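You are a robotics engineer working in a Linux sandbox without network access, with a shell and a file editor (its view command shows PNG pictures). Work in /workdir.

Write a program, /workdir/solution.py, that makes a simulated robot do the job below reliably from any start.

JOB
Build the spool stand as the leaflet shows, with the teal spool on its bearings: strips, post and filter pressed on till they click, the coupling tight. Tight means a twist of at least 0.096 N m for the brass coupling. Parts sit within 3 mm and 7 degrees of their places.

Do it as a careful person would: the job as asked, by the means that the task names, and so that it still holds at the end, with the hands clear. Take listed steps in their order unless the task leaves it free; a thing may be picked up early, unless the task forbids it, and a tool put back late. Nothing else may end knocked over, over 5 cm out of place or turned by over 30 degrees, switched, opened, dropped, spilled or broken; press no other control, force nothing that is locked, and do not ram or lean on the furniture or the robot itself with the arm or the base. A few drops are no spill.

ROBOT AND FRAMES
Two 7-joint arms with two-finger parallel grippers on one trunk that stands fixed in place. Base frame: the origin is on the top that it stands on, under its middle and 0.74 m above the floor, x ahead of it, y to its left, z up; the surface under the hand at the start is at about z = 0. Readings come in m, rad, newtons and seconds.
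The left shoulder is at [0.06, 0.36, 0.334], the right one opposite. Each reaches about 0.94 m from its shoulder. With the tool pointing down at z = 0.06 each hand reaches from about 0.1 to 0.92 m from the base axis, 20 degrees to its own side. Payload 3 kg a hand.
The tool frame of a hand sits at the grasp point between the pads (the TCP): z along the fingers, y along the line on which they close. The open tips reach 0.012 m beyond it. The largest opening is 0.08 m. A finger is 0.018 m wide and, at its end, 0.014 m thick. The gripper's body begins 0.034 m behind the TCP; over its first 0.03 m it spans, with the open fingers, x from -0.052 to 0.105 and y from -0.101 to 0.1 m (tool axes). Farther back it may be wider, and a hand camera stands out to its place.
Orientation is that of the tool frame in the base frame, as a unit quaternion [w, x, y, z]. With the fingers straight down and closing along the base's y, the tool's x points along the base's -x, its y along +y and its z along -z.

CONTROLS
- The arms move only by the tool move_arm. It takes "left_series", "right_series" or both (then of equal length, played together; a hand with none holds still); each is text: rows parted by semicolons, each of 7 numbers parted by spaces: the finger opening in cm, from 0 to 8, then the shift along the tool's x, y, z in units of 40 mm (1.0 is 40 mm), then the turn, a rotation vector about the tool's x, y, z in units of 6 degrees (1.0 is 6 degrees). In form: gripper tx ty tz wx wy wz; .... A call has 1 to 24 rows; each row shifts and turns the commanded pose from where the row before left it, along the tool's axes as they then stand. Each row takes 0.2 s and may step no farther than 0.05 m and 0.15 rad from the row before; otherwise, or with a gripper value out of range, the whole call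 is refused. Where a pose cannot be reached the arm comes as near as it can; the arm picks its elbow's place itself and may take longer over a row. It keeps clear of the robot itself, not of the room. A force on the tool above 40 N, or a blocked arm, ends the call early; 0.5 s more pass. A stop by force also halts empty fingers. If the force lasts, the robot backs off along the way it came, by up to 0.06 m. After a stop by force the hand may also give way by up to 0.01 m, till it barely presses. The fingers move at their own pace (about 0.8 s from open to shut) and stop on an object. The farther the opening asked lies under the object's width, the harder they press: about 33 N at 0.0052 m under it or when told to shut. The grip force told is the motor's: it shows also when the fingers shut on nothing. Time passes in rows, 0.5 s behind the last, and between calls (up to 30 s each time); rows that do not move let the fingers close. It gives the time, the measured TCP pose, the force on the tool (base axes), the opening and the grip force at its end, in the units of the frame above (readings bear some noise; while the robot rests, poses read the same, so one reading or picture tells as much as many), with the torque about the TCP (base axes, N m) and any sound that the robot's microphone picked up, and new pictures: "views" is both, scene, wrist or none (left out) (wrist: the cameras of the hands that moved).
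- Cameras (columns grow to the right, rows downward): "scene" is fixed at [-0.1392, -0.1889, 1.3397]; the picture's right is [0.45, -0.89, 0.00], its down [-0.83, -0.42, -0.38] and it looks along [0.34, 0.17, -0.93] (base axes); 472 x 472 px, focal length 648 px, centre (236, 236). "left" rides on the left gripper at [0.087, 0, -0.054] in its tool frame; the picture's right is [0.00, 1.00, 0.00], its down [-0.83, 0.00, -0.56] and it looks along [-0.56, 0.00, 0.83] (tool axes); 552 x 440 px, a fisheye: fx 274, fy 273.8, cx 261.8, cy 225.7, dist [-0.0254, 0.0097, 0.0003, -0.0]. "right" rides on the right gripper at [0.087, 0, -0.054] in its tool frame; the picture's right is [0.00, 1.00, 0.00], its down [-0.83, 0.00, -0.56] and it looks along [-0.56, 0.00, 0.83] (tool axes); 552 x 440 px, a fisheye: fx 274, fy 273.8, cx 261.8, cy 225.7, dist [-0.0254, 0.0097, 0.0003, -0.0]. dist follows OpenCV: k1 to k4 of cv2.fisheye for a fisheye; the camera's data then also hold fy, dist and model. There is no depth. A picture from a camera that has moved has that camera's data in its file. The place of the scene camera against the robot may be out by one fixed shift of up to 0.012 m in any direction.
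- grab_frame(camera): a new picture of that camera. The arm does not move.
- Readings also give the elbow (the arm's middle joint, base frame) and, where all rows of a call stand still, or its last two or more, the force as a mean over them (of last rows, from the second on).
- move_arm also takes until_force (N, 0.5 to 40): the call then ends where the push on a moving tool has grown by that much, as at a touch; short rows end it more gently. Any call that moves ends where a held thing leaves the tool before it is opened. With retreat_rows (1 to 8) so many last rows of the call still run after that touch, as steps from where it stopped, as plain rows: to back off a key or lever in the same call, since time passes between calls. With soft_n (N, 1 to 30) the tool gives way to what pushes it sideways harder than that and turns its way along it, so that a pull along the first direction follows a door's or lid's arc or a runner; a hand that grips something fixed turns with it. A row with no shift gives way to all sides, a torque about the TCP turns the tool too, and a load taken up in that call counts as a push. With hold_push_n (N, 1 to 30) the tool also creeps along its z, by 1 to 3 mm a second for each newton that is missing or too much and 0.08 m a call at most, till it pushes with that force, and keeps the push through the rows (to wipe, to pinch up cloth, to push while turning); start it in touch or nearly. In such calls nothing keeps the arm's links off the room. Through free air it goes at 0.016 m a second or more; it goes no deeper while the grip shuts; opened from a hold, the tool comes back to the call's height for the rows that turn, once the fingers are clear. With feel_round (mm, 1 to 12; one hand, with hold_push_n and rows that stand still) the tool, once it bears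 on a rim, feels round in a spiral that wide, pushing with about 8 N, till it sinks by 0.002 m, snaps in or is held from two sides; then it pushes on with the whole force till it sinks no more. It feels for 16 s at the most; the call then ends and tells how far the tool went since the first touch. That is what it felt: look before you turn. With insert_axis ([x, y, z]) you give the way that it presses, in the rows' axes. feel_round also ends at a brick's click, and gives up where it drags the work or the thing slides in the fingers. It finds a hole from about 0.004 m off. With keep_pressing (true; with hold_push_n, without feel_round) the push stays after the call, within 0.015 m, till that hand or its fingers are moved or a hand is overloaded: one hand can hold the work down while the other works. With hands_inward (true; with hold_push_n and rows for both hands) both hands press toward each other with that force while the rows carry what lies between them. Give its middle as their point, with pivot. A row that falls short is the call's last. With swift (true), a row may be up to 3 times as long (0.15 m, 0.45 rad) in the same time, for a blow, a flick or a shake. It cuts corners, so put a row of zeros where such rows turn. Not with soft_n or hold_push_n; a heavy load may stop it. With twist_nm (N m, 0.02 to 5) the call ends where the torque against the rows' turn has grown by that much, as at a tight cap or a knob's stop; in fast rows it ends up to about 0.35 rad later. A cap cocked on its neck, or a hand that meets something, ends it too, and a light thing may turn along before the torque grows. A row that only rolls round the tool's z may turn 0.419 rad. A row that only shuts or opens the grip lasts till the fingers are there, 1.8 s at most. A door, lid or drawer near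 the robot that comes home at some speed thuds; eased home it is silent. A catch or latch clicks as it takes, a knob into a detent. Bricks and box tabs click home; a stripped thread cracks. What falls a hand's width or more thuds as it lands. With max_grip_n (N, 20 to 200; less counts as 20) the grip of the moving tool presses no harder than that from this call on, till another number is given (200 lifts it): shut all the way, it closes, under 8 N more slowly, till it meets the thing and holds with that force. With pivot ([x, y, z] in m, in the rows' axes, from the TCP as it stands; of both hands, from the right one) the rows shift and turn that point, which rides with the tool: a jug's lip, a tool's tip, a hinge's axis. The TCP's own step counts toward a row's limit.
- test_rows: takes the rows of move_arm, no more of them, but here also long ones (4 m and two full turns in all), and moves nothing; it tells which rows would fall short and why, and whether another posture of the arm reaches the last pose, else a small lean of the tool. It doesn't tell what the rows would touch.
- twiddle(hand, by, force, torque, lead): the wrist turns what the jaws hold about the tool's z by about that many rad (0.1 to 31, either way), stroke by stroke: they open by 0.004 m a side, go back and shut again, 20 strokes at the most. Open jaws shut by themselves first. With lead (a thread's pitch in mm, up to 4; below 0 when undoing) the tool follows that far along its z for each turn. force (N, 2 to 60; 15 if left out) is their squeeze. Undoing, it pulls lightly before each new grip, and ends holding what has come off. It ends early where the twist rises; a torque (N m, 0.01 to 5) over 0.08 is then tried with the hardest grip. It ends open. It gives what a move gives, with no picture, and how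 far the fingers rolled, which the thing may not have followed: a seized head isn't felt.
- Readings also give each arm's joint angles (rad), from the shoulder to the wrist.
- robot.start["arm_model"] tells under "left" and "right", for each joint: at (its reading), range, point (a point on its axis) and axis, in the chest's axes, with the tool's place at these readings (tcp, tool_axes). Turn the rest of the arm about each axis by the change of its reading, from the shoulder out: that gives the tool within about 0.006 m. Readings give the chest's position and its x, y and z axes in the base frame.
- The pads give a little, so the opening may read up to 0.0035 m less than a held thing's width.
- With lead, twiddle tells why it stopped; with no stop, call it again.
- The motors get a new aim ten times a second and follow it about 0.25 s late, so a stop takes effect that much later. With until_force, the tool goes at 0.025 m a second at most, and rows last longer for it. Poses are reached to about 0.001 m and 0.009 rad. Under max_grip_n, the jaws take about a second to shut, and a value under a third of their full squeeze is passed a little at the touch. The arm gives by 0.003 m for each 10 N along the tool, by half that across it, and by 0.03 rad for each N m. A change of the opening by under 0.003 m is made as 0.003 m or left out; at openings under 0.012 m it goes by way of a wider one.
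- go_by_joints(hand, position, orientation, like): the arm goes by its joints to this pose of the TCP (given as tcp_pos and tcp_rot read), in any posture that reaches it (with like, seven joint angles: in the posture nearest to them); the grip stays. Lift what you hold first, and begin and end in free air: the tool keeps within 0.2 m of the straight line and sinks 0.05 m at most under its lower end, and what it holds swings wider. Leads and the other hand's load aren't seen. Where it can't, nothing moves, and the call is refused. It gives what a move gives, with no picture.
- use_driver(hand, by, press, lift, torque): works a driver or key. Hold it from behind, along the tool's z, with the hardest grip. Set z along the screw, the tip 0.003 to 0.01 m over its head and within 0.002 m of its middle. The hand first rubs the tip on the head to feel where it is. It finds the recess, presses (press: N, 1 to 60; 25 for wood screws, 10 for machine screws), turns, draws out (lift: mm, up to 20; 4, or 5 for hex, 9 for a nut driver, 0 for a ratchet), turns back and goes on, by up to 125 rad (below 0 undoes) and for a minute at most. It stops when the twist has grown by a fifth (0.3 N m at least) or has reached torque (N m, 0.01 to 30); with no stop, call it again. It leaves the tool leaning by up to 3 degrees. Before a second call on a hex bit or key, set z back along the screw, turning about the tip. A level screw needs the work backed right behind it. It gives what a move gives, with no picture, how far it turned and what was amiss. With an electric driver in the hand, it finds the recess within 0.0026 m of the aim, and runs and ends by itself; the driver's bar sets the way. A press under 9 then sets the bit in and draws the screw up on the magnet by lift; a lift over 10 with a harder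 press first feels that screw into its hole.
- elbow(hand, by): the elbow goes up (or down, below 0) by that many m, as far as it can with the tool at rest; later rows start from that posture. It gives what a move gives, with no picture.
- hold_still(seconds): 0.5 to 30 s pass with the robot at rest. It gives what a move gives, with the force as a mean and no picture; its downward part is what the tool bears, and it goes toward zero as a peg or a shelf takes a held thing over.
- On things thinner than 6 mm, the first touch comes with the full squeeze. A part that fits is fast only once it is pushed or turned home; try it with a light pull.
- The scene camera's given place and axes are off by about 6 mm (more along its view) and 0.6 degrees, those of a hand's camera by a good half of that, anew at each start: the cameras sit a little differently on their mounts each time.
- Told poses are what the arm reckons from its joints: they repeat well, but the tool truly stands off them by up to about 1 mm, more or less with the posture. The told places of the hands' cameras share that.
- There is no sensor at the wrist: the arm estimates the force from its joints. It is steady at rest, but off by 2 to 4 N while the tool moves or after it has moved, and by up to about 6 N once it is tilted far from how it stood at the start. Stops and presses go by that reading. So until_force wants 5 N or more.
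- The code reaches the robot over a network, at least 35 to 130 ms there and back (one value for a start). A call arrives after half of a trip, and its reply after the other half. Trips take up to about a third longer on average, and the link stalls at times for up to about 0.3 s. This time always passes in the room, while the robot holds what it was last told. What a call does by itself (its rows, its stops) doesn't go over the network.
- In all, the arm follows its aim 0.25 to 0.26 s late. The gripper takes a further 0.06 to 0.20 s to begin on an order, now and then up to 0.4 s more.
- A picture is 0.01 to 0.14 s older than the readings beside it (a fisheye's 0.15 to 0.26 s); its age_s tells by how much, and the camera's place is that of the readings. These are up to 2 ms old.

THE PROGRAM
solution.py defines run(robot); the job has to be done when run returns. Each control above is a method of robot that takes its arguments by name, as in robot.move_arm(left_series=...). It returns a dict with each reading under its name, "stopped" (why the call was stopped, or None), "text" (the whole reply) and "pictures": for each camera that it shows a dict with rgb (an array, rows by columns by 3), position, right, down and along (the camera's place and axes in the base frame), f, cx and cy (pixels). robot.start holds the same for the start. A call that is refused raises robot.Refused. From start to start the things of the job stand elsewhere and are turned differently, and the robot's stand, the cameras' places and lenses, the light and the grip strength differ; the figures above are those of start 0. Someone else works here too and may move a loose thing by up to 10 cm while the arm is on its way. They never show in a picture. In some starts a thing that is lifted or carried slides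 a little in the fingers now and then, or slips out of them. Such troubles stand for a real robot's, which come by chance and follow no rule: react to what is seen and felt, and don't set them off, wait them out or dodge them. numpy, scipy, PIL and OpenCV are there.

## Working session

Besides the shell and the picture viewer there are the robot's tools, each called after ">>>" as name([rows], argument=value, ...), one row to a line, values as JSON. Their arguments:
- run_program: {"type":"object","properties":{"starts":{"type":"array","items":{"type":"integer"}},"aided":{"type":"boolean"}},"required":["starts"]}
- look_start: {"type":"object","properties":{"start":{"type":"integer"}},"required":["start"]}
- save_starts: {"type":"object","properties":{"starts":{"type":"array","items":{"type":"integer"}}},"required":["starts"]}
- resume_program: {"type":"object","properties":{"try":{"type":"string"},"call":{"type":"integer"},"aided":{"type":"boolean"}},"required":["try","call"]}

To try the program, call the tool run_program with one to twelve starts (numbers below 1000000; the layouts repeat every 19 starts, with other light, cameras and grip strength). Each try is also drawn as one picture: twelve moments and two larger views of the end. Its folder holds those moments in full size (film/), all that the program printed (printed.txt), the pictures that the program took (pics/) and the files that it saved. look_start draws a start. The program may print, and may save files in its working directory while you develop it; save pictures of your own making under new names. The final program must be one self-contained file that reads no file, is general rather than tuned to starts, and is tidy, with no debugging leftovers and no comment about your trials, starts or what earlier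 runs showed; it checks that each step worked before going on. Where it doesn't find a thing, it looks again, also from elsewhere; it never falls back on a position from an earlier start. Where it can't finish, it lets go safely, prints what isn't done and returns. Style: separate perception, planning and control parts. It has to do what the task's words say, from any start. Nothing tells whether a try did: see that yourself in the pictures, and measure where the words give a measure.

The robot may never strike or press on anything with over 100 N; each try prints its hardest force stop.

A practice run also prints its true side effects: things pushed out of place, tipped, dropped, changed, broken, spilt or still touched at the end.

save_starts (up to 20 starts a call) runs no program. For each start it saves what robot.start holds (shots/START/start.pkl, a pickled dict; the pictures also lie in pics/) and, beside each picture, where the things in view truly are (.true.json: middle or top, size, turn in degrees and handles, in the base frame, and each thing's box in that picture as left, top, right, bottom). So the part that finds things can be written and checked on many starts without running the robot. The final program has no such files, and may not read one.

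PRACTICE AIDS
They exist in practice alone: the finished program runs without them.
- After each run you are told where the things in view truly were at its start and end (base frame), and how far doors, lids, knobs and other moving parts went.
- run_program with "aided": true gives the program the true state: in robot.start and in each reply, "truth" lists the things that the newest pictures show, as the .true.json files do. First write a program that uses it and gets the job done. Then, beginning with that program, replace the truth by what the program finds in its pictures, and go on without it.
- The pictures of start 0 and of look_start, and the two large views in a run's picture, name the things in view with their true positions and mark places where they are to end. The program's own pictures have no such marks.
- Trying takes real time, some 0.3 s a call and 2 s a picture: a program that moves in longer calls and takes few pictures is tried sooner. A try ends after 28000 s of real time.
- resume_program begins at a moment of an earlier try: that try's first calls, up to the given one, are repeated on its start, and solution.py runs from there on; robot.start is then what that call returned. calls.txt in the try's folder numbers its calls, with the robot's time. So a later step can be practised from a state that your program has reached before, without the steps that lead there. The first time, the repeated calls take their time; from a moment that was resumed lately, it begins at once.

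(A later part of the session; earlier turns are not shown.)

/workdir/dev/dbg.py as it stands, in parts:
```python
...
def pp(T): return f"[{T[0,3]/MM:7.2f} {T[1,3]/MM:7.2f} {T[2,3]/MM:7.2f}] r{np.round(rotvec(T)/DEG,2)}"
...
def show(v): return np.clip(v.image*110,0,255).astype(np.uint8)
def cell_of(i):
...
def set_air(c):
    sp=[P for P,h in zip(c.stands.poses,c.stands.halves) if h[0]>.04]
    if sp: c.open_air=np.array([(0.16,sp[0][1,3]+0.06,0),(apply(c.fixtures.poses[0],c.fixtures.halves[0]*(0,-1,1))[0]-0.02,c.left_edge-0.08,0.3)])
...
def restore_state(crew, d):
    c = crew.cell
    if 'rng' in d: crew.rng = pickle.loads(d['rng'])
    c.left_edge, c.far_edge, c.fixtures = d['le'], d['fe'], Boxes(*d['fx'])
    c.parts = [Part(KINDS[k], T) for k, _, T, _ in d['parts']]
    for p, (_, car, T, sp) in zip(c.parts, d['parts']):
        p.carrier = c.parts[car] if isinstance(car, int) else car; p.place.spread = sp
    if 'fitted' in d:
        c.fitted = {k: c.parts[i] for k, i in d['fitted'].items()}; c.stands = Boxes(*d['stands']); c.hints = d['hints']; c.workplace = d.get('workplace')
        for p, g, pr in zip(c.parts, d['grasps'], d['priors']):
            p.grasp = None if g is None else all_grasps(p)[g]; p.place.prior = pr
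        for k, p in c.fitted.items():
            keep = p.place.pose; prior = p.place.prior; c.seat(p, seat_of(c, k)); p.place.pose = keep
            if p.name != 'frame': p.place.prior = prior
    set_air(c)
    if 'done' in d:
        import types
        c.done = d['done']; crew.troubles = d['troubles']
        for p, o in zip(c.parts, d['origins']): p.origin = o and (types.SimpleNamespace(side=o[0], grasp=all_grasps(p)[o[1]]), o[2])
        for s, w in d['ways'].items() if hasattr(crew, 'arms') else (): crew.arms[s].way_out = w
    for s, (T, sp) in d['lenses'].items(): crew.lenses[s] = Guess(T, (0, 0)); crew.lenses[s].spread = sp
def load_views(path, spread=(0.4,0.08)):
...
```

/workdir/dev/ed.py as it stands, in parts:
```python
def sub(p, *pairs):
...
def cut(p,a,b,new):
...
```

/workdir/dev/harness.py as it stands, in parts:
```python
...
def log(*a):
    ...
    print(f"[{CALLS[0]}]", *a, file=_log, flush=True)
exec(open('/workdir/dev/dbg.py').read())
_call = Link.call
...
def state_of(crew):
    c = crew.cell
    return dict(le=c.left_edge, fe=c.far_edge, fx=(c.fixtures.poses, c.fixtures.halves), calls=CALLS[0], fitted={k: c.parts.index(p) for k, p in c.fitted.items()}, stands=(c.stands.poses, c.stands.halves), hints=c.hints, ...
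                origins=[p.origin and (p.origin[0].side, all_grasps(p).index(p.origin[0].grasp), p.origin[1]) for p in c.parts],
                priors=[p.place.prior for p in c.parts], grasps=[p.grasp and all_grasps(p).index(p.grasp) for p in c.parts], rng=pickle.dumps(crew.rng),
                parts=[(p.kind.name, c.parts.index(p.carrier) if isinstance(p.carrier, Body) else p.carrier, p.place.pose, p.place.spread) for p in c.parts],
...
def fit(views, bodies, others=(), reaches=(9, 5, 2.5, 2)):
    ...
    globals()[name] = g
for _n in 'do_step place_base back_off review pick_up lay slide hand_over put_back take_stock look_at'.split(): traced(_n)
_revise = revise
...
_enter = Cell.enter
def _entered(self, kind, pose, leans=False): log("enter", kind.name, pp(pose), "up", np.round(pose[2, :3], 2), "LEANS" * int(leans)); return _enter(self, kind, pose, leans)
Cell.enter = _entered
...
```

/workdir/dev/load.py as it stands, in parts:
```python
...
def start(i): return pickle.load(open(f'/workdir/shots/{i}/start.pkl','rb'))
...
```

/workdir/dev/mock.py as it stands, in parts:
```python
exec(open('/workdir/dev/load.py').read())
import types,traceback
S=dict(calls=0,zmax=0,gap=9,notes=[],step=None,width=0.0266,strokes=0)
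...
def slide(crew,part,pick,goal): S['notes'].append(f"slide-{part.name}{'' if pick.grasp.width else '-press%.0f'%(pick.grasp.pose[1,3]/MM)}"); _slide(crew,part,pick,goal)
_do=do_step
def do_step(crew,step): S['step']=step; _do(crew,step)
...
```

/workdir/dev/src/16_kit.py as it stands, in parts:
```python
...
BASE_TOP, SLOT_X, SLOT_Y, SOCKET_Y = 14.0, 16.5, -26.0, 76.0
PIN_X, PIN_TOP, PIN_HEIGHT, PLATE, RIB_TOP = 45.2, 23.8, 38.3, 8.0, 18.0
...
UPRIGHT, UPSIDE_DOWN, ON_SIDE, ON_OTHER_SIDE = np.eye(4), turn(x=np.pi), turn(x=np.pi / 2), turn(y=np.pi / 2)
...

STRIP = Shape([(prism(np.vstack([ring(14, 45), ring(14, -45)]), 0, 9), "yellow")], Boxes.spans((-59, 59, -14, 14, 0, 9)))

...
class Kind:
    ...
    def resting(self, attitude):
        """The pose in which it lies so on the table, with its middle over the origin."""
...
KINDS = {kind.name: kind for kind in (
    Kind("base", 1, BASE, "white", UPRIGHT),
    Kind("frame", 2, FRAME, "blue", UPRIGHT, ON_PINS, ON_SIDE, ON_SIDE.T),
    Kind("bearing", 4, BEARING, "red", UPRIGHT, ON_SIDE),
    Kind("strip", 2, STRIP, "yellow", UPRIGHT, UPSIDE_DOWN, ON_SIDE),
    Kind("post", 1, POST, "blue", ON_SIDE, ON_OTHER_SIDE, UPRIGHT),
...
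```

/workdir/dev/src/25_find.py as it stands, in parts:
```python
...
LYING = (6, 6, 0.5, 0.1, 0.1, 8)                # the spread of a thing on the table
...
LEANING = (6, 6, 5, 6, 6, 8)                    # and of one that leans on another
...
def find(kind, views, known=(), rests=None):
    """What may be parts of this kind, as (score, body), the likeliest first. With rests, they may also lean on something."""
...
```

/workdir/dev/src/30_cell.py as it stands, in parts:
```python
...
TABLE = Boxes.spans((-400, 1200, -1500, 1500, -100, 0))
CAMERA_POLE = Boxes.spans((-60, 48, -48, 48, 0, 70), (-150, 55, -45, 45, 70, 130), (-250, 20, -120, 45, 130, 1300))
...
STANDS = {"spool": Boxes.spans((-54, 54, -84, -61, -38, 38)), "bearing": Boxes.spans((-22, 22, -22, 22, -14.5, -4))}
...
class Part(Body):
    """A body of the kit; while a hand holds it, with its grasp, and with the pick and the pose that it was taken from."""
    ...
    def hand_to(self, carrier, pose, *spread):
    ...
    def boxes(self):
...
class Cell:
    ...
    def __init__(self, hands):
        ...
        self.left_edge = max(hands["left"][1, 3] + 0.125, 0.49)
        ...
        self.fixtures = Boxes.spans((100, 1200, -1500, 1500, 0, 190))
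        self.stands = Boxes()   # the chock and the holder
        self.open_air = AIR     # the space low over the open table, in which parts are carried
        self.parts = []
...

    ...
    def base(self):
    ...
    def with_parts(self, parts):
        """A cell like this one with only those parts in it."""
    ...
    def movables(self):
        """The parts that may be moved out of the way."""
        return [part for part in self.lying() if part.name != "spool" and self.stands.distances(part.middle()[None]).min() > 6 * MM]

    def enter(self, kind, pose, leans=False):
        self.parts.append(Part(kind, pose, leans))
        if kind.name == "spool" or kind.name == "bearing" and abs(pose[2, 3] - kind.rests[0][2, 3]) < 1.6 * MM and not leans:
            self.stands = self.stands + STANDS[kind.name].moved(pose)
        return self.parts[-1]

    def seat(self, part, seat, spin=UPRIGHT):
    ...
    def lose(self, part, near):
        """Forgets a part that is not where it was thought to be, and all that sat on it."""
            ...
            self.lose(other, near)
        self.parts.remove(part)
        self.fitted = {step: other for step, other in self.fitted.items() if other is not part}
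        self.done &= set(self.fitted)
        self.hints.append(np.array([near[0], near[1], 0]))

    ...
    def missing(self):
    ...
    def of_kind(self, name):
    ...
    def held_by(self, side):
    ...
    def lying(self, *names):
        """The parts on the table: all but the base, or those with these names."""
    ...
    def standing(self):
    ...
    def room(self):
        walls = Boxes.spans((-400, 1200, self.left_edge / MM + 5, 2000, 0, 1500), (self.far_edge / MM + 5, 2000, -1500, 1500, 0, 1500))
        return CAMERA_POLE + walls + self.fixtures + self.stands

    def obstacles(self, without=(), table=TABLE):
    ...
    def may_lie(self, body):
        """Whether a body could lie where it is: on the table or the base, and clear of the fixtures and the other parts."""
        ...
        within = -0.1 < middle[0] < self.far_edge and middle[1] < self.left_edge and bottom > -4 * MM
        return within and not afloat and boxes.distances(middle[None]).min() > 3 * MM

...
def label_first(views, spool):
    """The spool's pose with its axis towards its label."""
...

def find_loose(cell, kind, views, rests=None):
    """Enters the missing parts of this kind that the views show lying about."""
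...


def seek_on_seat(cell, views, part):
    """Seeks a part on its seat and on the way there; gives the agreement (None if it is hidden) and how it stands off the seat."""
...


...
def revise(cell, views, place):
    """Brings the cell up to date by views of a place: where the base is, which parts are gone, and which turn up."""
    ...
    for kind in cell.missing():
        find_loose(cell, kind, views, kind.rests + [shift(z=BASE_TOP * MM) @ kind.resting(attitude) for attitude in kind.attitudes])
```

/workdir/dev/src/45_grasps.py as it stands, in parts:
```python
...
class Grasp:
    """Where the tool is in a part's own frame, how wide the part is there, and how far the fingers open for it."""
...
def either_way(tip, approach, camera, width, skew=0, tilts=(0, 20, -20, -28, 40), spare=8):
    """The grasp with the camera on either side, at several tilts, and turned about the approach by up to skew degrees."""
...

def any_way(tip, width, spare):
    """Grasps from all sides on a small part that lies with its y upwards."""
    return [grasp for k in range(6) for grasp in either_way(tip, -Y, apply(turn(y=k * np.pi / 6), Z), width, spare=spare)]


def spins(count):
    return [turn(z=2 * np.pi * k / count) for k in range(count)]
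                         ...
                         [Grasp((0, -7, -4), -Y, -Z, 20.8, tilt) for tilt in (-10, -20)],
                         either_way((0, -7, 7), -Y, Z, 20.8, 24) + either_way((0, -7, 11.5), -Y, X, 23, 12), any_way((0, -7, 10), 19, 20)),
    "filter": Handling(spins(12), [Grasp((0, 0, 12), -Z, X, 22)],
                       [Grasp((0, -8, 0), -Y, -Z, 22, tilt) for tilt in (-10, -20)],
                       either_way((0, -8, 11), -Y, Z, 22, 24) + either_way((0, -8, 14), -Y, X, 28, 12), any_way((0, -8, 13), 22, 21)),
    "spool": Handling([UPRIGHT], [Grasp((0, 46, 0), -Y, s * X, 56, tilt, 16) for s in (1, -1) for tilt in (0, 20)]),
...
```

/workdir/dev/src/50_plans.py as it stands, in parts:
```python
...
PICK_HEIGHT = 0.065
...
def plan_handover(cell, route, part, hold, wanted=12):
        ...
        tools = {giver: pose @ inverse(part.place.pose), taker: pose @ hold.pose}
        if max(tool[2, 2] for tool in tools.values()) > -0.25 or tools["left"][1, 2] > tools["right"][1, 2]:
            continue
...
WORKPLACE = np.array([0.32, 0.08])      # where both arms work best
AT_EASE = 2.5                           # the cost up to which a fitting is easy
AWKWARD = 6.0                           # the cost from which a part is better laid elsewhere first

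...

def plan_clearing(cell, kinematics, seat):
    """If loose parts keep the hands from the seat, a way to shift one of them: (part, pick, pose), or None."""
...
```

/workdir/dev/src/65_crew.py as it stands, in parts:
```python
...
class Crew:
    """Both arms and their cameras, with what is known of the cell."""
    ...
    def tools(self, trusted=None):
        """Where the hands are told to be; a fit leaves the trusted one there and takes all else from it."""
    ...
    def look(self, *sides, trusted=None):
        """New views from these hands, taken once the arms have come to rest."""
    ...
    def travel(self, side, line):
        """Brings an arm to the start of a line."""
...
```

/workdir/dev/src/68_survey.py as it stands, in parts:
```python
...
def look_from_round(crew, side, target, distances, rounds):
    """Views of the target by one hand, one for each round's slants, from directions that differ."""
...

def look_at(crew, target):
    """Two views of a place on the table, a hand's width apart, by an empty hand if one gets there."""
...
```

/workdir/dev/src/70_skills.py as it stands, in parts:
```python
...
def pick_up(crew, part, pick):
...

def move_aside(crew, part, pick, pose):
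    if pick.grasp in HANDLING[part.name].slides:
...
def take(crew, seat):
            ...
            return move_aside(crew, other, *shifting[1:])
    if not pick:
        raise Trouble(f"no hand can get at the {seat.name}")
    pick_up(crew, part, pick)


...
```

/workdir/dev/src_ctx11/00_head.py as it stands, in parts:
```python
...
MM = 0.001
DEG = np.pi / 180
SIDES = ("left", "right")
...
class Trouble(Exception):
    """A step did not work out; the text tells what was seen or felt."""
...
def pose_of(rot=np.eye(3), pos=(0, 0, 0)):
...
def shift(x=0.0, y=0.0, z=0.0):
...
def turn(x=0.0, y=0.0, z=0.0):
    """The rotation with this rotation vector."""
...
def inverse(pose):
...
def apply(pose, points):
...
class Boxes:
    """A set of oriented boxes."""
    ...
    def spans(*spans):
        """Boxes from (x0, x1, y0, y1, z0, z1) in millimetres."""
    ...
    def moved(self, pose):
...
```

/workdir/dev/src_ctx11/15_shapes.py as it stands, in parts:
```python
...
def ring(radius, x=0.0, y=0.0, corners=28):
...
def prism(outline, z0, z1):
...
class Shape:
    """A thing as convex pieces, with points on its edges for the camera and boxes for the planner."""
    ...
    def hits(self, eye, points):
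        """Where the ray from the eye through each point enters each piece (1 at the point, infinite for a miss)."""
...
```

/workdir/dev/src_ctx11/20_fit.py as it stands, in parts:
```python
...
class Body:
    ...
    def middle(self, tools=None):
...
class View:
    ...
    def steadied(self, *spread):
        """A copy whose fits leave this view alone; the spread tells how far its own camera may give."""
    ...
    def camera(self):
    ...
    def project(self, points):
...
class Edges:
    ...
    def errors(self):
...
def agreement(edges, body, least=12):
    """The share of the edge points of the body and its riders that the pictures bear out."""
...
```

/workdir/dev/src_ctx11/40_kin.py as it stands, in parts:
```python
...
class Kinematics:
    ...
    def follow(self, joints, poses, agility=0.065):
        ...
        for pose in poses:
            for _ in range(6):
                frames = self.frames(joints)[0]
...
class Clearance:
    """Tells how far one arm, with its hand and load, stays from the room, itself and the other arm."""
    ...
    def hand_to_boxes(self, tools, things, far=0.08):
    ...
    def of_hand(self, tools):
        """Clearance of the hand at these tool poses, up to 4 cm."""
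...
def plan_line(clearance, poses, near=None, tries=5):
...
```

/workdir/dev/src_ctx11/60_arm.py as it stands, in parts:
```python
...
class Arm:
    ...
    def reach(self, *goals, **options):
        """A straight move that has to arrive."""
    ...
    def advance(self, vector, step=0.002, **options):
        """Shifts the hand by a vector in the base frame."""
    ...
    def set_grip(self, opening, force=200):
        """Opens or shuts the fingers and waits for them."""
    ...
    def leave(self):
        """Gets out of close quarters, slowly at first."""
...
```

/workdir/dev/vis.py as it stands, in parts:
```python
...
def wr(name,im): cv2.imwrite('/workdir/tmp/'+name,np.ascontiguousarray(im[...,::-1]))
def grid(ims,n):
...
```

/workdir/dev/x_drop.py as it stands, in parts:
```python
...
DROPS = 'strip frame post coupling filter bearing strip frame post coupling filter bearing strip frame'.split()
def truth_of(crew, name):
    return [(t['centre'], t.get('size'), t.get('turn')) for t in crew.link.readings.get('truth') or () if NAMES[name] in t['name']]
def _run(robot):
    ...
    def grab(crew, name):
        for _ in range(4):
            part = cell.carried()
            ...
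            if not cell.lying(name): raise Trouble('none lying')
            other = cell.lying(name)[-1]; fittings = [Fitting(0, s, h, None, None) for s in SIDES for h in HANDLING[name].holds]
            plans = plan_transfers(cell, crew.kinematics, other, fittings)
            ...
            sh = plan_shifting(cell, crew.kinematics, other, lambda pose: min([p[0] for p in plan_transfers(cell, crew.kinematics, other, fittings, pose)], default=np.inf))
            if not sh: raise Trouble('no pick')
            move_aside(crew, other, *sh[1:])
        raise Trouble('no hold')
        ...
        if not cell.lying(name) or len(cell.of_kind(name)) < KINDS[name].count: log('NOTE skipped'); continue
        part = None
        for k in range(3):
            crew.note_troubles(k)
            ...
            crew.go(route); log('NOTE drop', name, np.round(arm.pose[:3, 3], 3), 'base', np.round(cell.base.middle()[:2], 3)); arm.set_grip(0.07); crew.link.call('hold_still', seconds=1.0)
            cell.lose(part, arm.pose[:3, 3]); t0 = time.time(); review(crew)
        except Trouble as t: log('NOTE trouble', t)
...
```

```bash
cd /workdir && for s in 12 3; do echo == $s; awk '/NOTE trial/{f=1} f' runs/069_start$s/log.txt | grep -E "NOTE|enter|LOSE|TROUBLE|>> (pick_up|slide|lay)|Error" | sed 's/  */ /g; s/\[ /[/g; s/r\[[^]]*\] up/up/; s/@.*//' | cut -c1-215; done
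```

```text
== 12
[46] NOTE trial strip
[46] >> pick_up strip left tilt0 c0.0
[94] NOTE drop strip [0.303 0.045 0.147] base [0.308 -0.01 ]
[96] LOSE strip [0.303 0.045 0.147]
[105] enter strip [347.63 63.01 -0.43] up [0. -0. 1.] 
[112] NOTE after missing [] 8s [([0.348, 0.062, 0.005], [0.118, 0.028, 0.009], None), ([0.471, 0.153, 0.005], [0.118, 0.028, 0.009], None)]
[112] NOTE trial frame
[112] >> pick_up frame right tilt-20 c1.0
[131] >> lay frame 
[144] >> pick_up frame right tilt-20 c0.4
[188] NOTE drop frame [0.254 -0.064 0.145] base [0.308 -0.01 ]
[190] LOSE frame [0.254 -0.064 0.145]
[200] enter frame [216.15 -67.48 6.54] up [0.11 -0.03 0.99] LEANS
[216] NOTE after missing [] 15s [([0.229, -0.077, 0.022], [0.118, 0.049, 0.024], None), ([0.322, 0.292, 0.012], [0.118, 0.049, 0.024], None)]
[216] NOTE trial post
[216] >> pick_up post left tilt-28 c0.7
[259] NOTE drop post [0.383 -0.067 0.158] base [0.308 -0.011]
[261] LOSE post [0.383 -0.067 0.158]
[268] enter post [325.87 -108.12 13.05] up [-1. -0. 0.] 
[283] NOTE after missing [] 15s [([0.331, -0.144, 0.017], [0.026, 0.02, 0.077], None)]
[283] NOTE trial coupling
[283] >> pick_up coupling left tilt-20 c0.0
[327] NOTE drop coupling [0.394 -0.022 0.172] base [0.309 -0.011]
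[329] LOSE coupling [0.394 -0.022 0.171]
[336] enter coupling [438.82 -63.59 9.03] up [0. 1. -0.] 
[351] NOTE after missing [] 19s [([0.442, -0.052, 0.009], [0.018, 0.021, 0.023], None)]
[351] NOTE trial filter
[351] >> pick_up filter right tilt-10 c1.0
[401] NOTE drop filter [0.277 0.039 0.171] base [0.308 -0.011]
[403] LOSE filter [0.277 0.039 0.17 ]
[410] enter filter [191.54 128.09 10.86] up [-0. 1. -0.] 
[417] NOTE after missing [] 8s [([0.203, 0.118, 0.011], [0.022, 0.022, 0.028], None)]
[417] NOTE trial bearing
[417] >> pick_up bearing left tilt0 c0.1
[465] NOTE drop bearing [0.418 0.136 0.161] base [0.308 -0.01 ]
[467] LOSE bearing [0.418 0.136 0.16 ]
[477] enter bearing [449.43 150.95 3.51] up [0. -0. 1.] 
[493] NOTE after missing [] 12s [([0.451, 0.15, 0.009], [0.022, 0.022, 0.007], None), ([0.268, -0.153, 0.015], [0.022, 0.022, 0.007], None), ([0.309, -0.153, 0.015], [0.022, 0.022, 0.007], None), ([0.353, -0.153, 0.
[493] NOTE trial strip
[493] >> pick_up strip left tilt0 c0.1
[504] TROUBLE the left arm ended 13 mm short: stopped in row 5 (left hand): the force on the tool changed by as much as was asked; the commanded pose now lies on the row's line, as far along as the tool got 
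[504] NOTE failed the left arm ended 13 mm short: stopped in row 5 (left hand): the force on the tool changed by as much as was asked; the commanded pose now lies on the row's line, as far along as the tool got
[522] >> pick_up strip left tilt0 c0.2
[564] NOTE drop strip [0.326 -0.011 0.124] base [0.309 -0.011]
[566] LOSE strip [0.326 -0.011 0.124]
[573] enter strip [337.11 -92.95 0.16] up [-0. 0. 1.] 
[583] NOTE after missing [] 9s [([0.34, -0.082, 0.016], [0.118, 0.028, 0.009], None), ([0.471, 0.154, 0.005], [0.118, 0.028, 0.009], None)]
[583] NOTE trial frame
[583] >> pick_up frame left tilt-20 c0.1
[628] NOTE drop frame [0.341 0.031 0.161] base [0.308 -0.012]
[630] LOSE frame [0.342 0.031 0.162]
[640] enter frame [354.66 51.73 22.20] up [0. 0.44 -0.9 ] 
[649] LOSE strip [0.334 -0.094 0.005]
[649] enter strip [347.46 -81.09 9.03] up [0. -0. -1.] 
[649] NOTE after missing [] 13s [([0.359, 0.061, 0.019], [0.118, 0.049, 0.024], None), ([0.322, 0.292, 0.012], [0.118, 0.049, 0.024], None)]
[649] NOTE trial post
[649] NOTE failed no pick
[656] NOTE failed no pick
[663] NOTE failed no pick
[663] NOTE trial coupling
[663] >> pick_up coupling right tilt-10 c0.2
[707] NOTE drop coupling [0.304 0.049 0.104] base [0.309 -0.012]
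[709] LOSE coupling [0.304 0.049 0.104]
[716] LOSE frame [0.359 0.056 0.007]
[716] enter frame [370.46 62.80 -0.29] up [0. -0. 1.] 
[716] enter coupling [237.04 80.15 8.93] up [0. 1. -0.] 
[724] NOTE after missing [] 17s [([0.25, 0.08, 0.009], [0.018, 0.021, 0.023], None)]
[724] NOTE trial filter
[724] >> pick_up filter right tilt-10 c1.8
[772] NOTE drop filter [0.203 0.009 0.088] base [0.309 -0.012]
[774] LOSE filter [0.202 0.009 0.087]
[781] enter filter [90.06 37.40 10.89] up [-0. 1. -0.] 
[796] NOTE after missing [] 12s [([0.077, 0.04, 0.011], [0.022, 0.022, 0.028], None)]
[796] NOTE trial bearing
[796] NOTE failed no pick
[805] NOTE failed no pick
[812] NOTE failed no pick
[812] NOTE trial strip
[812] >> pick_up strip right tilt0 c0.1
[857] NOTE drop strip [0.404 0.029 0.169] base [0.309 -0.012]
[859] LOSE strip [0.404 0.029 0.169]
[866] enter strip [398.52 49.67 11.26] up [0.01 0.04 1. ] LEANS
[883] NOTE after missing [] 11s [([0.399, 0.049, 0.018], [0.118, 0.028, 0.009], None), ([0.471, 0.154, 0.005], [0.118, 0.028, 0.009], None)]
[883] NOTE trial frame
[883] NOTE failed no pick
[891] NOTE failed no pick
[899] NOTE failed no pick
== 3
[46] NOTE trial strip
[46] NOTE failed no pick
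[53] NOTE failed no pick
[60] NOTE failed no pick
[60] NOTE trial frame
[60] >> pick_up frame left tilt-20 c0.0
[107] NOTE drop frame [0.304 -0.066 0.154] base [0.33 -0.005]
[109] LOSE frame [0.304 -0.066 0.154]
[116] enter frame [147.56 -19.52 13.14] up [0. -1. -0.] 
[123] NOTE after missing [] 8s [([0.153, -0.008, 0.024], [0.118, 0.049, 0.024], None), ([0.364, 0.135, 0.012], [0.118, 0.049, 0.024], None)]
[123] NOTE trial post
[123] >> pick_up post right tilt-20 c0.2
[142] >> lay post 
[154] >> pick_up post right tilt-15 c0.1
[199] NOTE drop post [0.313 0.043 0.128] base [0.33 -0.006]
[201] LOSE post [0.314 0.043 0.127]
[209] enter post [331.08 95.59 12.24] up [-0.97 -0.1 0.23] LEANS
[216] NOTE after missing [] 10s [([0.346, 0.061, 0.023], [0.026, 0.02, 0.077], None)]
[216] NOTE trial coupling
[216] >> pick_up coupling right tilt-20 c0.3
[234] >> lay coupling 
[245] >> pick_up coupling right tilt-20 c0.3
[291] NOTE drop coupling [0.29 -0.103 0.156] base [0.329 -0.007]
[293] LOSE coupling [0.289 -0.104 0.156]
[302] enter coupling [274.37 -132.15 9.09] up [0. 1. 0.] 
[318] NOTE after missing [] 24s [([0.277, -0.145, 0.013], [0.018, 0.021, 0.023], None)]
[318] NOTE trial filter
[318] >> pick_up filter right tilt20 c0.1
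[337] >> lay filter 
[346] >> pick_up filter right tilt-20 c0.1
[391] NOTE drop filter [0.347 0.094 0.095] base [0.329 -0.006]
[393] LOSE filter [0.347 0.094 0.095]
[401] enter filter [416.92 58.03 10.86] up [-0. 1. -0.] 
[410] NOTE after missing [] 9s [([0.403, 0.056, 0.011], [0.022, 0.022, 0.028], None)]
[410] NOTE trial bearing
[410] >> pick_up bearing left tilt-12 c0.2
[456] NOTE drop bearing [0.309 -0.077 0.12 ] base [0.329 -0.006]
[458] LOSE bearing [0.309 -0.077 0.12 ]
[466] enter bearing [284.84 -82.76 14.41] up [-0. 0. 1.] 
[480] NOTE after missing [] 10s [([0.286, -0.083, 0.004], [0.022, 0.022, 0.007], None), ([0.215, -0.135, 0.015], [0.022, 0.022, 0.007], None), ([0.255, -0.145, 0.015], [0.022, 0.022, 0.007], None), ([0.298, -0.156, 
[480] NOTE trial strip
[480] >> slide strip left tilt0 c0.0 
[497] >> pick_up strip left tilt0 c0.0
[541] NOTE drop strip [0.358 -0.062 0.117] base [0.329 -0.007]
[543] LOSE strip [0.358 -0.062 0.117]
[553] LOSE bearing [0.282 -0.083 0.014]
[553] enter bearing [295.12 -78.51 14.43] up [0. -0. 1.] 
[553] enter strip [350.51 -88.00 0.05] up [0. -0. 1.] 
[562] NOTE after missing [] 13s [([0.429, 0.135, 0.005], [0.118, 0.028, 0.009], None), ([0.355, -0.089, 0.014], [0.118, 0.028, 0.009], None)]
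[562] NOTE trial frame
[562] >> pick_up frame left tilt20 c0.2
[579] TROUBLE the arms find no free way 
[579] NOTE failed the arms find no free way
[599] TROUBLE the arms find no free way 
[599] NOTE failed the arms find no free way
[607] TROUBLE the arms find no free way 
[607] NOTE failed the arms find no free way
[607] >> lay frame 
[619] NOTE trial post
[619] >> pick_up post left tilt20 c0.1
[635] >> lay post 
[644] >> pick_up post right tilt0 c0.1
[653] TROUBLE the post is not where it should be 
[653] NOTE failed the post is not where it should be
[665] LOSE post [0.288 0.118 0.022]
[665] enter post [302.55 151.29 12.84] up [-1. -0. -0.] 
[674] >> pick_up post right tilt-28 c0.4
[720] NOTE drop post [0.396 0.097 0.134] base [0.329 -0.005]
[722] LOSE post [0.397 0.097 0.135]
[729] LOSE filter [0.4 0.051 0.01 ]
[729] enter post [405.25 126.51 12.95] up [-0.43 0.9 0.05] LEANS
[729] enter filter [440.26 62.26 10.83] up [0. 1. -0.] 
[744] LOSE bearing [0.292 -0.077 0.014]
[744] enter bearing [292.55 -83.71 14.47] up [0. -0. 1.] 
[744] NOTE after missing [] 18s [([0.406, 0.165, 0.015], [0.026, 0.02, 0.077], None)]
[744] NOTE trial coupling
[744] NOTE failed no pick
[752] NOTE failed no pick
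[759] NOTE failed no pick
[759] NOTE trial filter
[759] >> pick_up filter left tilt0 c0.0
[775] >> lay filter 
[785] >> pick_up filter left tilt-20 c0.1
[827] NOTE drop filter [0.453 -0.138 0.147] base [0.33 -0.006]
[829] LOSE filter [0.453 -0.138 0.147]
[836] enter filter [419.83 -333.01 10.95] up [-0. 1. -0.] 
[854] NOTE after missing [] 12s [([0.423, -0.317, 0.011], [0.022, 0.022, 0.028], None)]
[854] NOTE trial bearing
[854] >> pick_up bearing right tilt-24 c0.1
[861] TROUBLE the bearing is not where it should be 
[861] NOTE failed the bearing is not where it should be
[870] LOSE bearing [0.293 -0.078 0.014]
[870] enter bearing [286.30 -81.95 3.55] up [-0. 0. 1.] 
[877] NOTE failed no pick
[884] NOTE failed no pick
[884] NOTE trial strip
[884] >> pick_up strip right tilt20 c0.1
[900] >> lay strip 
[911] >> pick_up strip right tilt-15 c0.1
[954] NOTE drop strip [0.301 0.02 0.133] base [0.329 -0.006]
[956] LOSE strip [0.301 0.02 0.132]
[963] enter strip [348.02 41.12 13.38] up [0. 0. 1.] 
[970] NOTE after missing [] 7s [([0.43, 0.135, 0.005], [0.118, 0.028, 0.009], None), ([0.348, 0.041, 0.019], [0.118, 0.028, 0.009], None)]
[970] NOTE trial frame
[970] >> pick_up frame left tilt20 c0.2
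[986] TROUBLE the arms find no free way 
[986] NOTE failed the arms find no free way
[1007] TROUBLE the arms find no free way 
[1007] NOTE failed the arms find no free way
[1015] TROUBLE the arms find no free way 
[1015] NOTE failed the arms find no free way
[1015] >> lay frame 
```

```bash
cd /workdir && cat > dev/revs.py <<'E'
# revs.py run:call:x,y ... : crops of review views round a place -> tmp/a.png
exec(open('/workdir/dev/load.py').read())
ims=[]
for a in sys.argv[1:]:
    r,c,p=a.split(':'); p=np.array([*map(float,p.split(',')),0.01][:3])
    f=min(glob.glob(f'/workdir/runs/{r}/rev_*.pkl'),key=lambda f:abs(int(f.split('rev_')[1][:4])-int(c)))
    crew,V=load_views(f); v=min(V,key=lambda v:np.linalg.norm(v.camera[:3,3]-p)); u=v.project(p); h=int(0.075/np.linalg.norm(v.camera[:3,3]-p)*274)
    im=cv2.getRectSubPix(show(v),(2*h,2*h),tuple(map(float,u))); im=cv2.resize(im,(300,300),interpolation=cv2.INTER_CUBIC); cv2.putText(im,r[-2:]+':'+c,(3,14),0,0.5,(255,255,255),1); ims.append(im)
wr('a.png',grid(ims,min(4,len(ims))))
E
python3 dev/revs.py 069_start12:105:0.348,0.062 069_start12:583:0.34,-0.082 069_start12:866:0.399,0.049 069_start12:200:0.229,-0.077 069_start12:283:0.331,-0.144 069_start12:477:0.451,0.15 069_start3:553:0.355,-0.089 069_start3:963:0.348,0.041 069_start3:302:0.277,-0.145 069_start3:209:0.346,0.061 069_start3:116:0.153,-0.008 069_start3:729:0.406,0.165
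```

```text
(no output)
```

View /workdir/tmp/a.png

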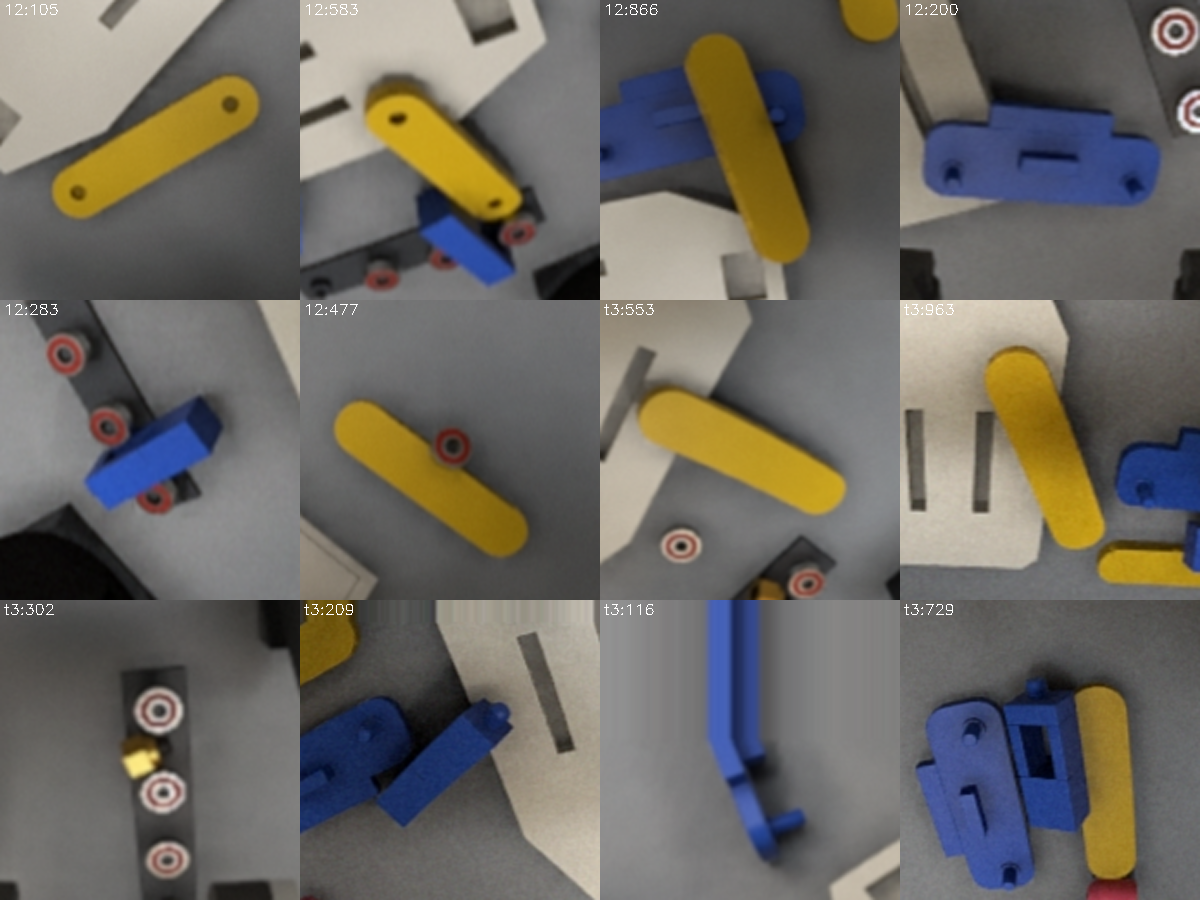

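```bash
cd /workdir && python3 - <<'E'
import sys; sys.path.insert(0,'dev')
from ed import *
sub('16_kit.py','''"yellow")], Boxes.spans((-59, 59, -14, 14, 0, 9)))''','''"yellow")], Boxes.spans((-59, 59, -14, 14, 0, 9)),
              [(ring(4, x)[::-1], 0, UPSIDE_DOWN, "yellow") for x in (PIN_X, -PIN_X)])''')
sub('30_cell.py','''        self.stands = Boxes()   # the chock and the holder
''','''        self.stands = {}        # the chock and the holder, by the parts that were found on them
''',
'''part.name != "spool" and self.stands.distances(part.middle()[None]).min() > 6 * MM]''','''part not in self.stands]''',
'''        self.parts.append(Part(kind, pose, leans))
        if kind.name == "spool" or kind.name == "bearing" and abs(pose[2, 3] - kind.rests[0][2, 3]) < 1.6 * MM and not leans:
            self.stands = self.stands + STANDS[kind.name].moved(pose)
        return self.parts[-1]
''','''        part = Part(kind, pose, leans)
        self.parts.append(part)
        if kind.name == "spool" or kind.name == "bearing" and abs(pose[2, 3] - kind.rests[0][2, 3]) < 1.6 * MM and not leans:
            self.stands[part] = STANDS[kind.name].moved(pose)
        return part
''',
'''        self.parts.remove(part)
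''','''        self.parts.remove(part)
        if not part.origin:
            self.stands.pop(part, None)
''',
'return CAMERA_POLE + walls + self.fixtures + self.stands','return sum(self.stands.values(), CAMERA_POLE + walls + self.fixtures)')
cut('30_cell.py','def find_loose(','def seek_on_seat(','''def find_loose(cell, kind, views):
    """Enters the missing parts of this kind that the views show lying in their usual way."""
    for score, body in find(kind, views, cell.standing()):
        if score > 0.3 and kind in cell.missing() and cell.may_lie(body):
            cell.enter(kind, body.pose())


def find_strays(cell, kind, views, place):
    """Enters missing parts that lie near the place, in whatever way; those farther off are noted for a closer look."""
    rests = kind.rests + [shift(z=BASE_TOP * MM) @ kind.resting(attitude) for attitude in kind.attitudes]
    for score, body in find(kind, views, cell.standing(), rests):
        if score > 0.2 and kind in cell.missing() and cell.may_lie(body):
            if np.linalg.norm((body.middle() - place)[:2]) > 0.08:
                return cell.hints.append(body.middle() * (1, 1, 0))
            pose = label_first(views, body) if kind.name == "spool" else body.pose()
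            cell.enter(kind, pose, leans=body.place.spread[3] > DEG or score < 0.45)


''')
sub('30_cell.py','find_loose(cell, kind, views, kind.rests + [shift(z=BASE_TOP * MM) @ kind.resting(attitude) for attitude in kind.attitudes])','find_strays(cell, kind, views, place)',
'''        return within and not afloat and boxes.distances(middle[None]).min() > 3 * MM''','''        double = any(np.linalg.norm(middle - other.middle()) < 0.02 for other in self.standing() if other.shape is body.shape)
        return within and not afloat and not double and boxes.distances(middle[None]).min() > 3 * MM''')
cut('68_survey.py','def look_at(',None,'''def look_at(crew, place):
    """Views of a place on the table from several sides, by an empty hand if one gets there."""
    cell = crew.cell
    distances = (0.33, 0.38) if KINDS["spool"] in cell.missing() else (0.18, 0.23, 0.28, 0.34)
    for side in sorted(SIDES, key=lambda side: (bool(cell.held_by(side)), -place[1] * crew.kinematics[side].shoulder[1])):
        views = look_from_round(crew, side, place, distances, ((5, 20, 35), (25, 40), (25, 40)))
        if views:
            break
    return views


def review(crew):
    """Looks again at the base and wherever something went amiss, and goes on over the table while a part is missing."""
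    cell, seen = crew.cell, []
    cell.hints.insert(0, cell.base.middle())
    rows = np.arange(cell.left_edge - 0.14, cell.open_air[0, 1] - 0.25, -0.22)
    grid = sorted((np.array([x, y, 0]) for x in (0.4, 0.17, 0.62) for y in rows), key=lambda spot: -np.linalg.norm(spot - cell.hints[-1]))
    while cell.hints or grid and cell.missing():
        place = (cell.hints or grid).pop()
        if all(np.linalg.norm((place - other)[:2]) > 0.07 for other in seen):
            seen.append(place)
            revise(cell, look_at(crew, place), place)


''')
sub('50_plans.py','''        if max(tool[2, 2] for tool in tools.values()) > -0.25 or tools''','''        if max(tool[2, 2] for tool in tools.values()) > attempt / 12000 - 0.3 or tools''',
'''def plan_clearing(''','''def plan_nudge(cell, kinematics, part):
    """How to draw a part to a freer place with the finger tips on top of it: (side, line, where they touch, the way), or None."""
    things, pose = cell.obstacles([part], Boxes()), part.pose()
    above = part.middle() + 0.1 * Z
    top = above - 0.1 * Z * min(part.shape.hits(apply(inverse(pose), above), part.shape.middle[None]).min(), 1)
    ways = []
    for spin, length in itertools.product(spins(16), (0.03, 0.05, 0.08)):
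        way = length * spin[:3, 0]
        gaps = [part.boxes().moved(shift(*share * way)).gaps(things).min() for share in np.linspace(0, 1, 7)]
        landed = part.shape.boxes.moved(shift(*part.middle()[:2] + way[:2]) @ part.kind.resting(pose_of(pose[:3, :3])))
        if min(gaps) > min(gaps[0], 0) - 2 * MM:
            ways.append((length + np.linalg.norm((top + way)[:2] - WORKPLACE) / 3 - 4 * min(landed.gaps(things).min(), 0.035), way))
    for _, way in sorted(ways, key=lambda one: one[0]):
        plans = []
        for side, spin, tilt in itertools.product(SIDES, spins(12), (0, -20, 25)):
            tool = shift(*top) @ spin @ Grasp((0, 0, 0), -Z, X, 0, tilt).pose
            poses = [shift(z=PICK_HEIGHT) @ tool, tool, shift(*way) @ tool]
            line = plan_line(Clearance(kinematics[side], NUDGE_OPENING, things + TABLE), poses, tries=2)
            plans += [(line.cost + abs(tilt) / 40, side, line, tool, way)] if line else []
        if plans:
            return min(plans, key=lambda plan: plan[0])[1:]
    return None


def plan_clearing(''',
'''AWKWARD = 6.0 ''','''NUDGE_OPENING = 0.008
AWKWARD = 6.0 ''')
sub('45_grasps.py','''def any_way(tip, width, spare):
    """Grasps from all sides on a small part that lies with its y upwards."""
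    return [grasp for k in range(6) for grasp in either_way(tip, -Y, apply(turn(y=k * np.pi / 6), Z), width, spare=spare)]


''','',', any_way((0, -7, 10), 19, 20)),','),',', any_way((0, -8, 13), 22, 21)),','),')
sub('70_skills.py','''def move_aside(''','''def nudge(crew, part):
    """Draws a part that cannot be gripped to a freer place, and looks how it has come to lie there."""
    plan = plan_nudge(crew.cell, crew.kinematics, part)
    if not plan:
        raise Trouble(f"no hand can get at the {part.name}")
    side, line, touch, way = plan
    arm = crew.arms[side]
    arm.set_grip(NUDGE_OPENING)
    crew.travel(side, line)
    arm.way_out = [arm.aim]
    arm.reach(shift(z=0.02) @ touch)
    arm.line(shift(z=-0.01) @ touch, step=0.003, until_force=6)
    arm.advance(way, step=0.004, hold_push_n=7)
    arm.way_out = [shift(z=PICK_HEIGHT) @ arm.aim]
    arm.leave()
    crew.cell.lose(part, part.middle() + way)
    review(crew)


def move_aside(''',
'''    if not pick:
        raise Trouble(f"no hand can get at the {seat.name}")
    pick_up(crew, part, pick)
''','''    if pick and not (part.spread is LEANING and crew.troubles % 3 == 2):
        return pick_up(crew, part, pick)
    part = part or parts[crew.troubles % len(parts)]
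    if part in cell.stands:
        raise Trouble(f"no hand can get at the {seat.name}")
    nudge(crew, part)
''')
import re
s=open('dev/harness.py').read()
s=s.replace("stands=(c.stands.poses, c.stands.halves)","stands2=[(c.parts.index(p) if p in c.parts else None, b.poses, b.halves) for p, b in c.stands.items()], leans=[p.spread is LEANING for p in c.parts]")
s=s.replace("'do_step place_base back_off review pick_up lay slide","'do_step place_base back_off review nudge pick_up lay slide")
open('dev/harness.py','w').write(s)
s=open('dev/dbg.py').read()
s=s.replace("c.stands = Boxes(*d['stands']); c.hints","c.stands = {c.parts[i] if i is not None else k: Boxes(P, h) for k, (i, P, h) in enumerate(d['stands2'])} if 'stands2' in d else {0: Boxes(*d['stands'])}; [setattr(p, 'spread', LEANING) for p, l in zip(c.parts, d.get('leans', ())) if l]; c.hints")
s=s.replace("sp=[P for P,h in zip(c.stands.poses,c.stands.halves) if h[0]>.04]","sp=[P for b in c.stands.values() for P,h in zip(b.poses,b.halves) if h[0]>.04]")
open('dev/dbg.py','w').write(s)
s=open('dev/x_drop.py').read()
s=s.replace("            if not sh: raise Trouble('no pick')\n            move_aside(crew, other, *sh[1:])","            if not sh: nudge(crew, other); continue\n            move_aside(crew, other, *sh[1:])").replace('for _ in range(4):','for _ in range(6):').replace("other = cell.lying(name)[-1];","other = cell.lying(name)[-(name in DONE)];").replace("        part = None\n        for k","        part = None; DONE.add(LAST[0]); LAST[0] = name\n        for k").replace("def truth_of","DONE, LAST = set(), [None]\ndef truth_of").replace("(t['centre'], t.get('size'), t.get('turn'))","t['centre']")
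s=s.replace("cell.lose(part, arm.pose[:3, 3]); t0","cell.hints = []; cell.lose(part, arm.pose[:3, 3]); t0")
open('dev/x_drop.py','w').write(s)
s=open('dev/harness.py').read()
s=s.replace('"up", np.round(pose[2, :3], 2),','"mid", np.round(apply(pose, kind.shape.middle), 3), "up", np.round(pose[2, :3], 2),').replace('log("enter", kind.name, pp(pose),','log("enter", kind.name,')
open('dev/harness.py','w').write(s)
s=open('dev/mock.py').read()
s=s.replace("_do=do_step","def nudge(crew,part):\n    t=time.time(); side,line,touch,way=plan_nudge(crew.cell,crew.kinematics,part); S['notes'].append(f'nudge-{part.name} {way.round(2)} {time.time()-t:.0f}s'); crew.arms[side].set_grip(NUDGE_OPENING); crew.travel(side,line); part.hand_to(None,shift(*way)@part.pose(),*LYING)\n_do=do_step")
open('dev/mock.py','w').write(s)
E
export OMP_NUM_THREADS=1; python3 - <<'E'
exec(open('dev/load.py').read())
crew,V=load_views(sorted(glob.glob('runs/069_start12/rev_010*.pkl'))[0]); c=crew.cell
for r in (3.4,3.7,4,4.3,4.6):
    sh=Shape([(prism(np.vstack([ring(14, 45), ring(14, -45)]), 0, 9), "yellow")], Boxes(), [(ring(r, x)[::-1], 0, UPSIDE_DOWN, "yellow") for x in (PIN_X, -PIN_X)])
    sc,b=[f for f in find(KINDS['strip'],V,c.standing(),KINDS['strip'].rests[1:2])][0]
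    b.shape=sh; E=fit([v.steadied(.7,.1) for v in V],[b],(),(3,2))
    print(r,sc,agreement(E,b),[np.round(np.median(e.errors()[sh.is_mark[e.index]]),2) for e in E],[np.round(np.median(e.contrast[sh.is_mark[e.index]]),2) for e in E])
E
dev/par.sh dev/mock.py 9 17 | cut -c1-500
```

```text
3.4 0.8427413357132232 0.8641975308641975 [np.float64(-0.32), np.float64(-0.03)] [np.float64(0.4), np.float64(0.4)]
3.7 0.8427413357132232 0.8611111111111112 [np.float64(-0.02), np.float64(0.2)] [np.float64(0.39), np.float64(0.4)]
4 0.8427413357132232 0.8518518518518519 [np.float64(0.24), np.float64(0.46)] [np.float64(0.39), np.float64(0.39)]
4.3 0.8427413357132232 0.7932098765432098 [np.float64(0.5), np.float64(0.7)] [np.float64(0.39), np.float64(0.4)]
4.6 0.8427413357132232 0.7314814814814815 [np.float64(0.77), np.float64(0.94)] [np.float64(0.39), np.float64(0.4)]
17 done 9 calls 820 z 0.56/0.29 carry 9.3 stray 0.15 gap 41@('frame', -1) 67s slide-base-press-79 slide-strip-press0 ('coupling',) ^^
  File "/workdir/dev/mock.py", line 51, in nudge
    t=time.time(); side,line,touch,way=plan_nudge(crew.cell,crew.kinematics,part); S['notes'].append(f'nudge-{part.name} {way.round(2)} {time.time()-t:.0f}s'); crew.arms[side].set_grip(NUDGE_OPENING); crew.travel(side,line); part.hand_to(None,shift(*way)@part.pose(),*LYING)
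                   ^^^^^^^^^^^^^^^^^^^
TypeError: cannot unpack non-iterable NoneType object

9 done 9 calls 799 z 0.57/0.30 carry 8.5 stray 0.02 gap 34@('strip', 1) 85s slide-base nowatch be slide-strip-press0 ('coupling',) ^^
  File "/workdir/dev/mock.py", line 51, in nudge
    t=time.time(); side,line,touch,way=plan_nudge(crew.cell,crew.kinematics,part); S['notes'].append(f'nudge-{part.name} {way.round(2)} {time.time()-t:.0f}s'); crew.arms[side].set_grip(NUDGE_OPENING); crew.travel(side,line); part.hand_to(None,shift(*way)@part.pose(),*LYING)
                   ^^^^^^^^^^^^^^^^^^^
TypeError: cannot unpack non-iterable NoneType object
```

```bash
cd /workdir && sed -i 's/ring(4, x)\[::-1\], 0, UPSIDE_DOWN, "yellow"/ring(3.7, x)[::-1], 0, UPSIDE_DOWN, "yellow"/' dev/src/16_kit.py; export OMP_NUM_THREADS=1; python3 - <<'E'
exec(open('dev/load.py').read())
import types
for i in (9,17):
    crew=Crew(types.SimpleNamespace(start=start(i))); c=cell_of(i); p=c.of_kind('coupling')[0]; c=c.with_parts([p]); top=p.middle()+(0,0,.009)
    print(i,top,crew.kinematics['left'].shoulder)
    for tilt in (-35,-28,-20,0,25,40,50):
        T=np.array([shift(*top)@s@Grasp((0,0,0),-Z,X,0,tilt).pose for s in spins(24)])
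        cl={s:Clearance(crew.kinematics[s],.008,c.obstacles([p])) for s in SIDES}
        g=cl['left'].hand_to_boxes(T,cl['left'].feet); g2=cl['left'].of_hand(T)
        print(tilt,' '.join(f"{int(a/MM)}"+''.join(s[0] for s in SIDES if b>0 and plan_line(cl[s],[shift(z=.065)@t,t],tries=2)) for a,b,t in zip(g,g2,T)))
E
```

```text
9 [0.177 0.364 0.018] [0.06  0.36  0.334]
-35 16r 11 2 -14 -33 -45 -52 -80 -91 -90 -90 -78 -97 -87 -90 -90 -91 -87 -61 -51 -37 -20 -1 11r
-28 7r 2 -3 -20 -36 -48 -58 -85 -88 -84 -84 -82 -89 -88 -79 -84 -88 -85 -67 -57 -43 -26 -7 2r
-20 -3 -7 -9 -26 -42 -55 -65 -83 -84 -78 -71 -82 -83 -82 -70 -78 -82 -83 -74 -64 -50 -33 -14 -7
0 -25 -28 -28 -45 -61 -71 -74 -77 -68 -52 -56 -66 -81 -75 -57 -45 -61 -71 -74 -77 -68 -52 -33 -28
25 -68 -70 -75 -81 -86 -84 -70 -60 -45 -35 -41 -42 -38 -42 -41 -35 -38 -51 -61 -84 -86 -81 -79 -69
40 -79 -83 -95 -95 -95 -85 -57 -47 -33 -16 -14 -12 -7 -12 -14 -13 -31 -44 -50 -75 -93 -95 -95 -83
50 -82 -93 -105 -105 -96 -77 -50 -42 -27 -8 1r 5r 11l 5l 1 -1 -26 -42 -50 -73 -95 -105 -105 -93
17 [0.171 0.299 0.018] [0.06  0.36  0.334]
-35 10r 2r -23 -45 -63 -75 -80 -83 -85 -83 -91 -80 -63 -87 -83 -87 -73 -47 -20 -6 0 1r 6r 8r
-28 1r -3 -28 -50 -66 -77 -79 -73 -75 -85 -91 -86 -60 -77 -84 -80 -70 -53 -26 -12 -5 -7 -3 0
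-20 -9 -13 -34 -54 -70 -77 -65 -69 -62 -81 -91 -85 -51 -64 -78 -81 -74 -59 -33 -19 -10 -14 -13 -10
0 -23 -28 -50 -68 -74 -59 -52 -38 -54 -74 -80 -68 -51 -34 -50 -68 -74 -59 -52 -38 -24 -29 -34 -32
25 -56 -72 -81 -78 -73 -55 -28 -17 -31 -41 -42 -42 -27 -25 -30 -51 -68 -77 -74 -71 -70 -65 -69 -58
40 -69 -93 -85 -83 -69 -43 -16 -9 -16 -20 -17 -14 -13 -18 -19 -42 -61 -74 -80 -89 -89 -86 -82 -79
50 -80 -94 -95 -77 -62 -35 -7 -4 -6 -3 0lr 3lr 5lr 0 -12 -37 -57 -72 -80 -100 -95 -96 -93 -87
```

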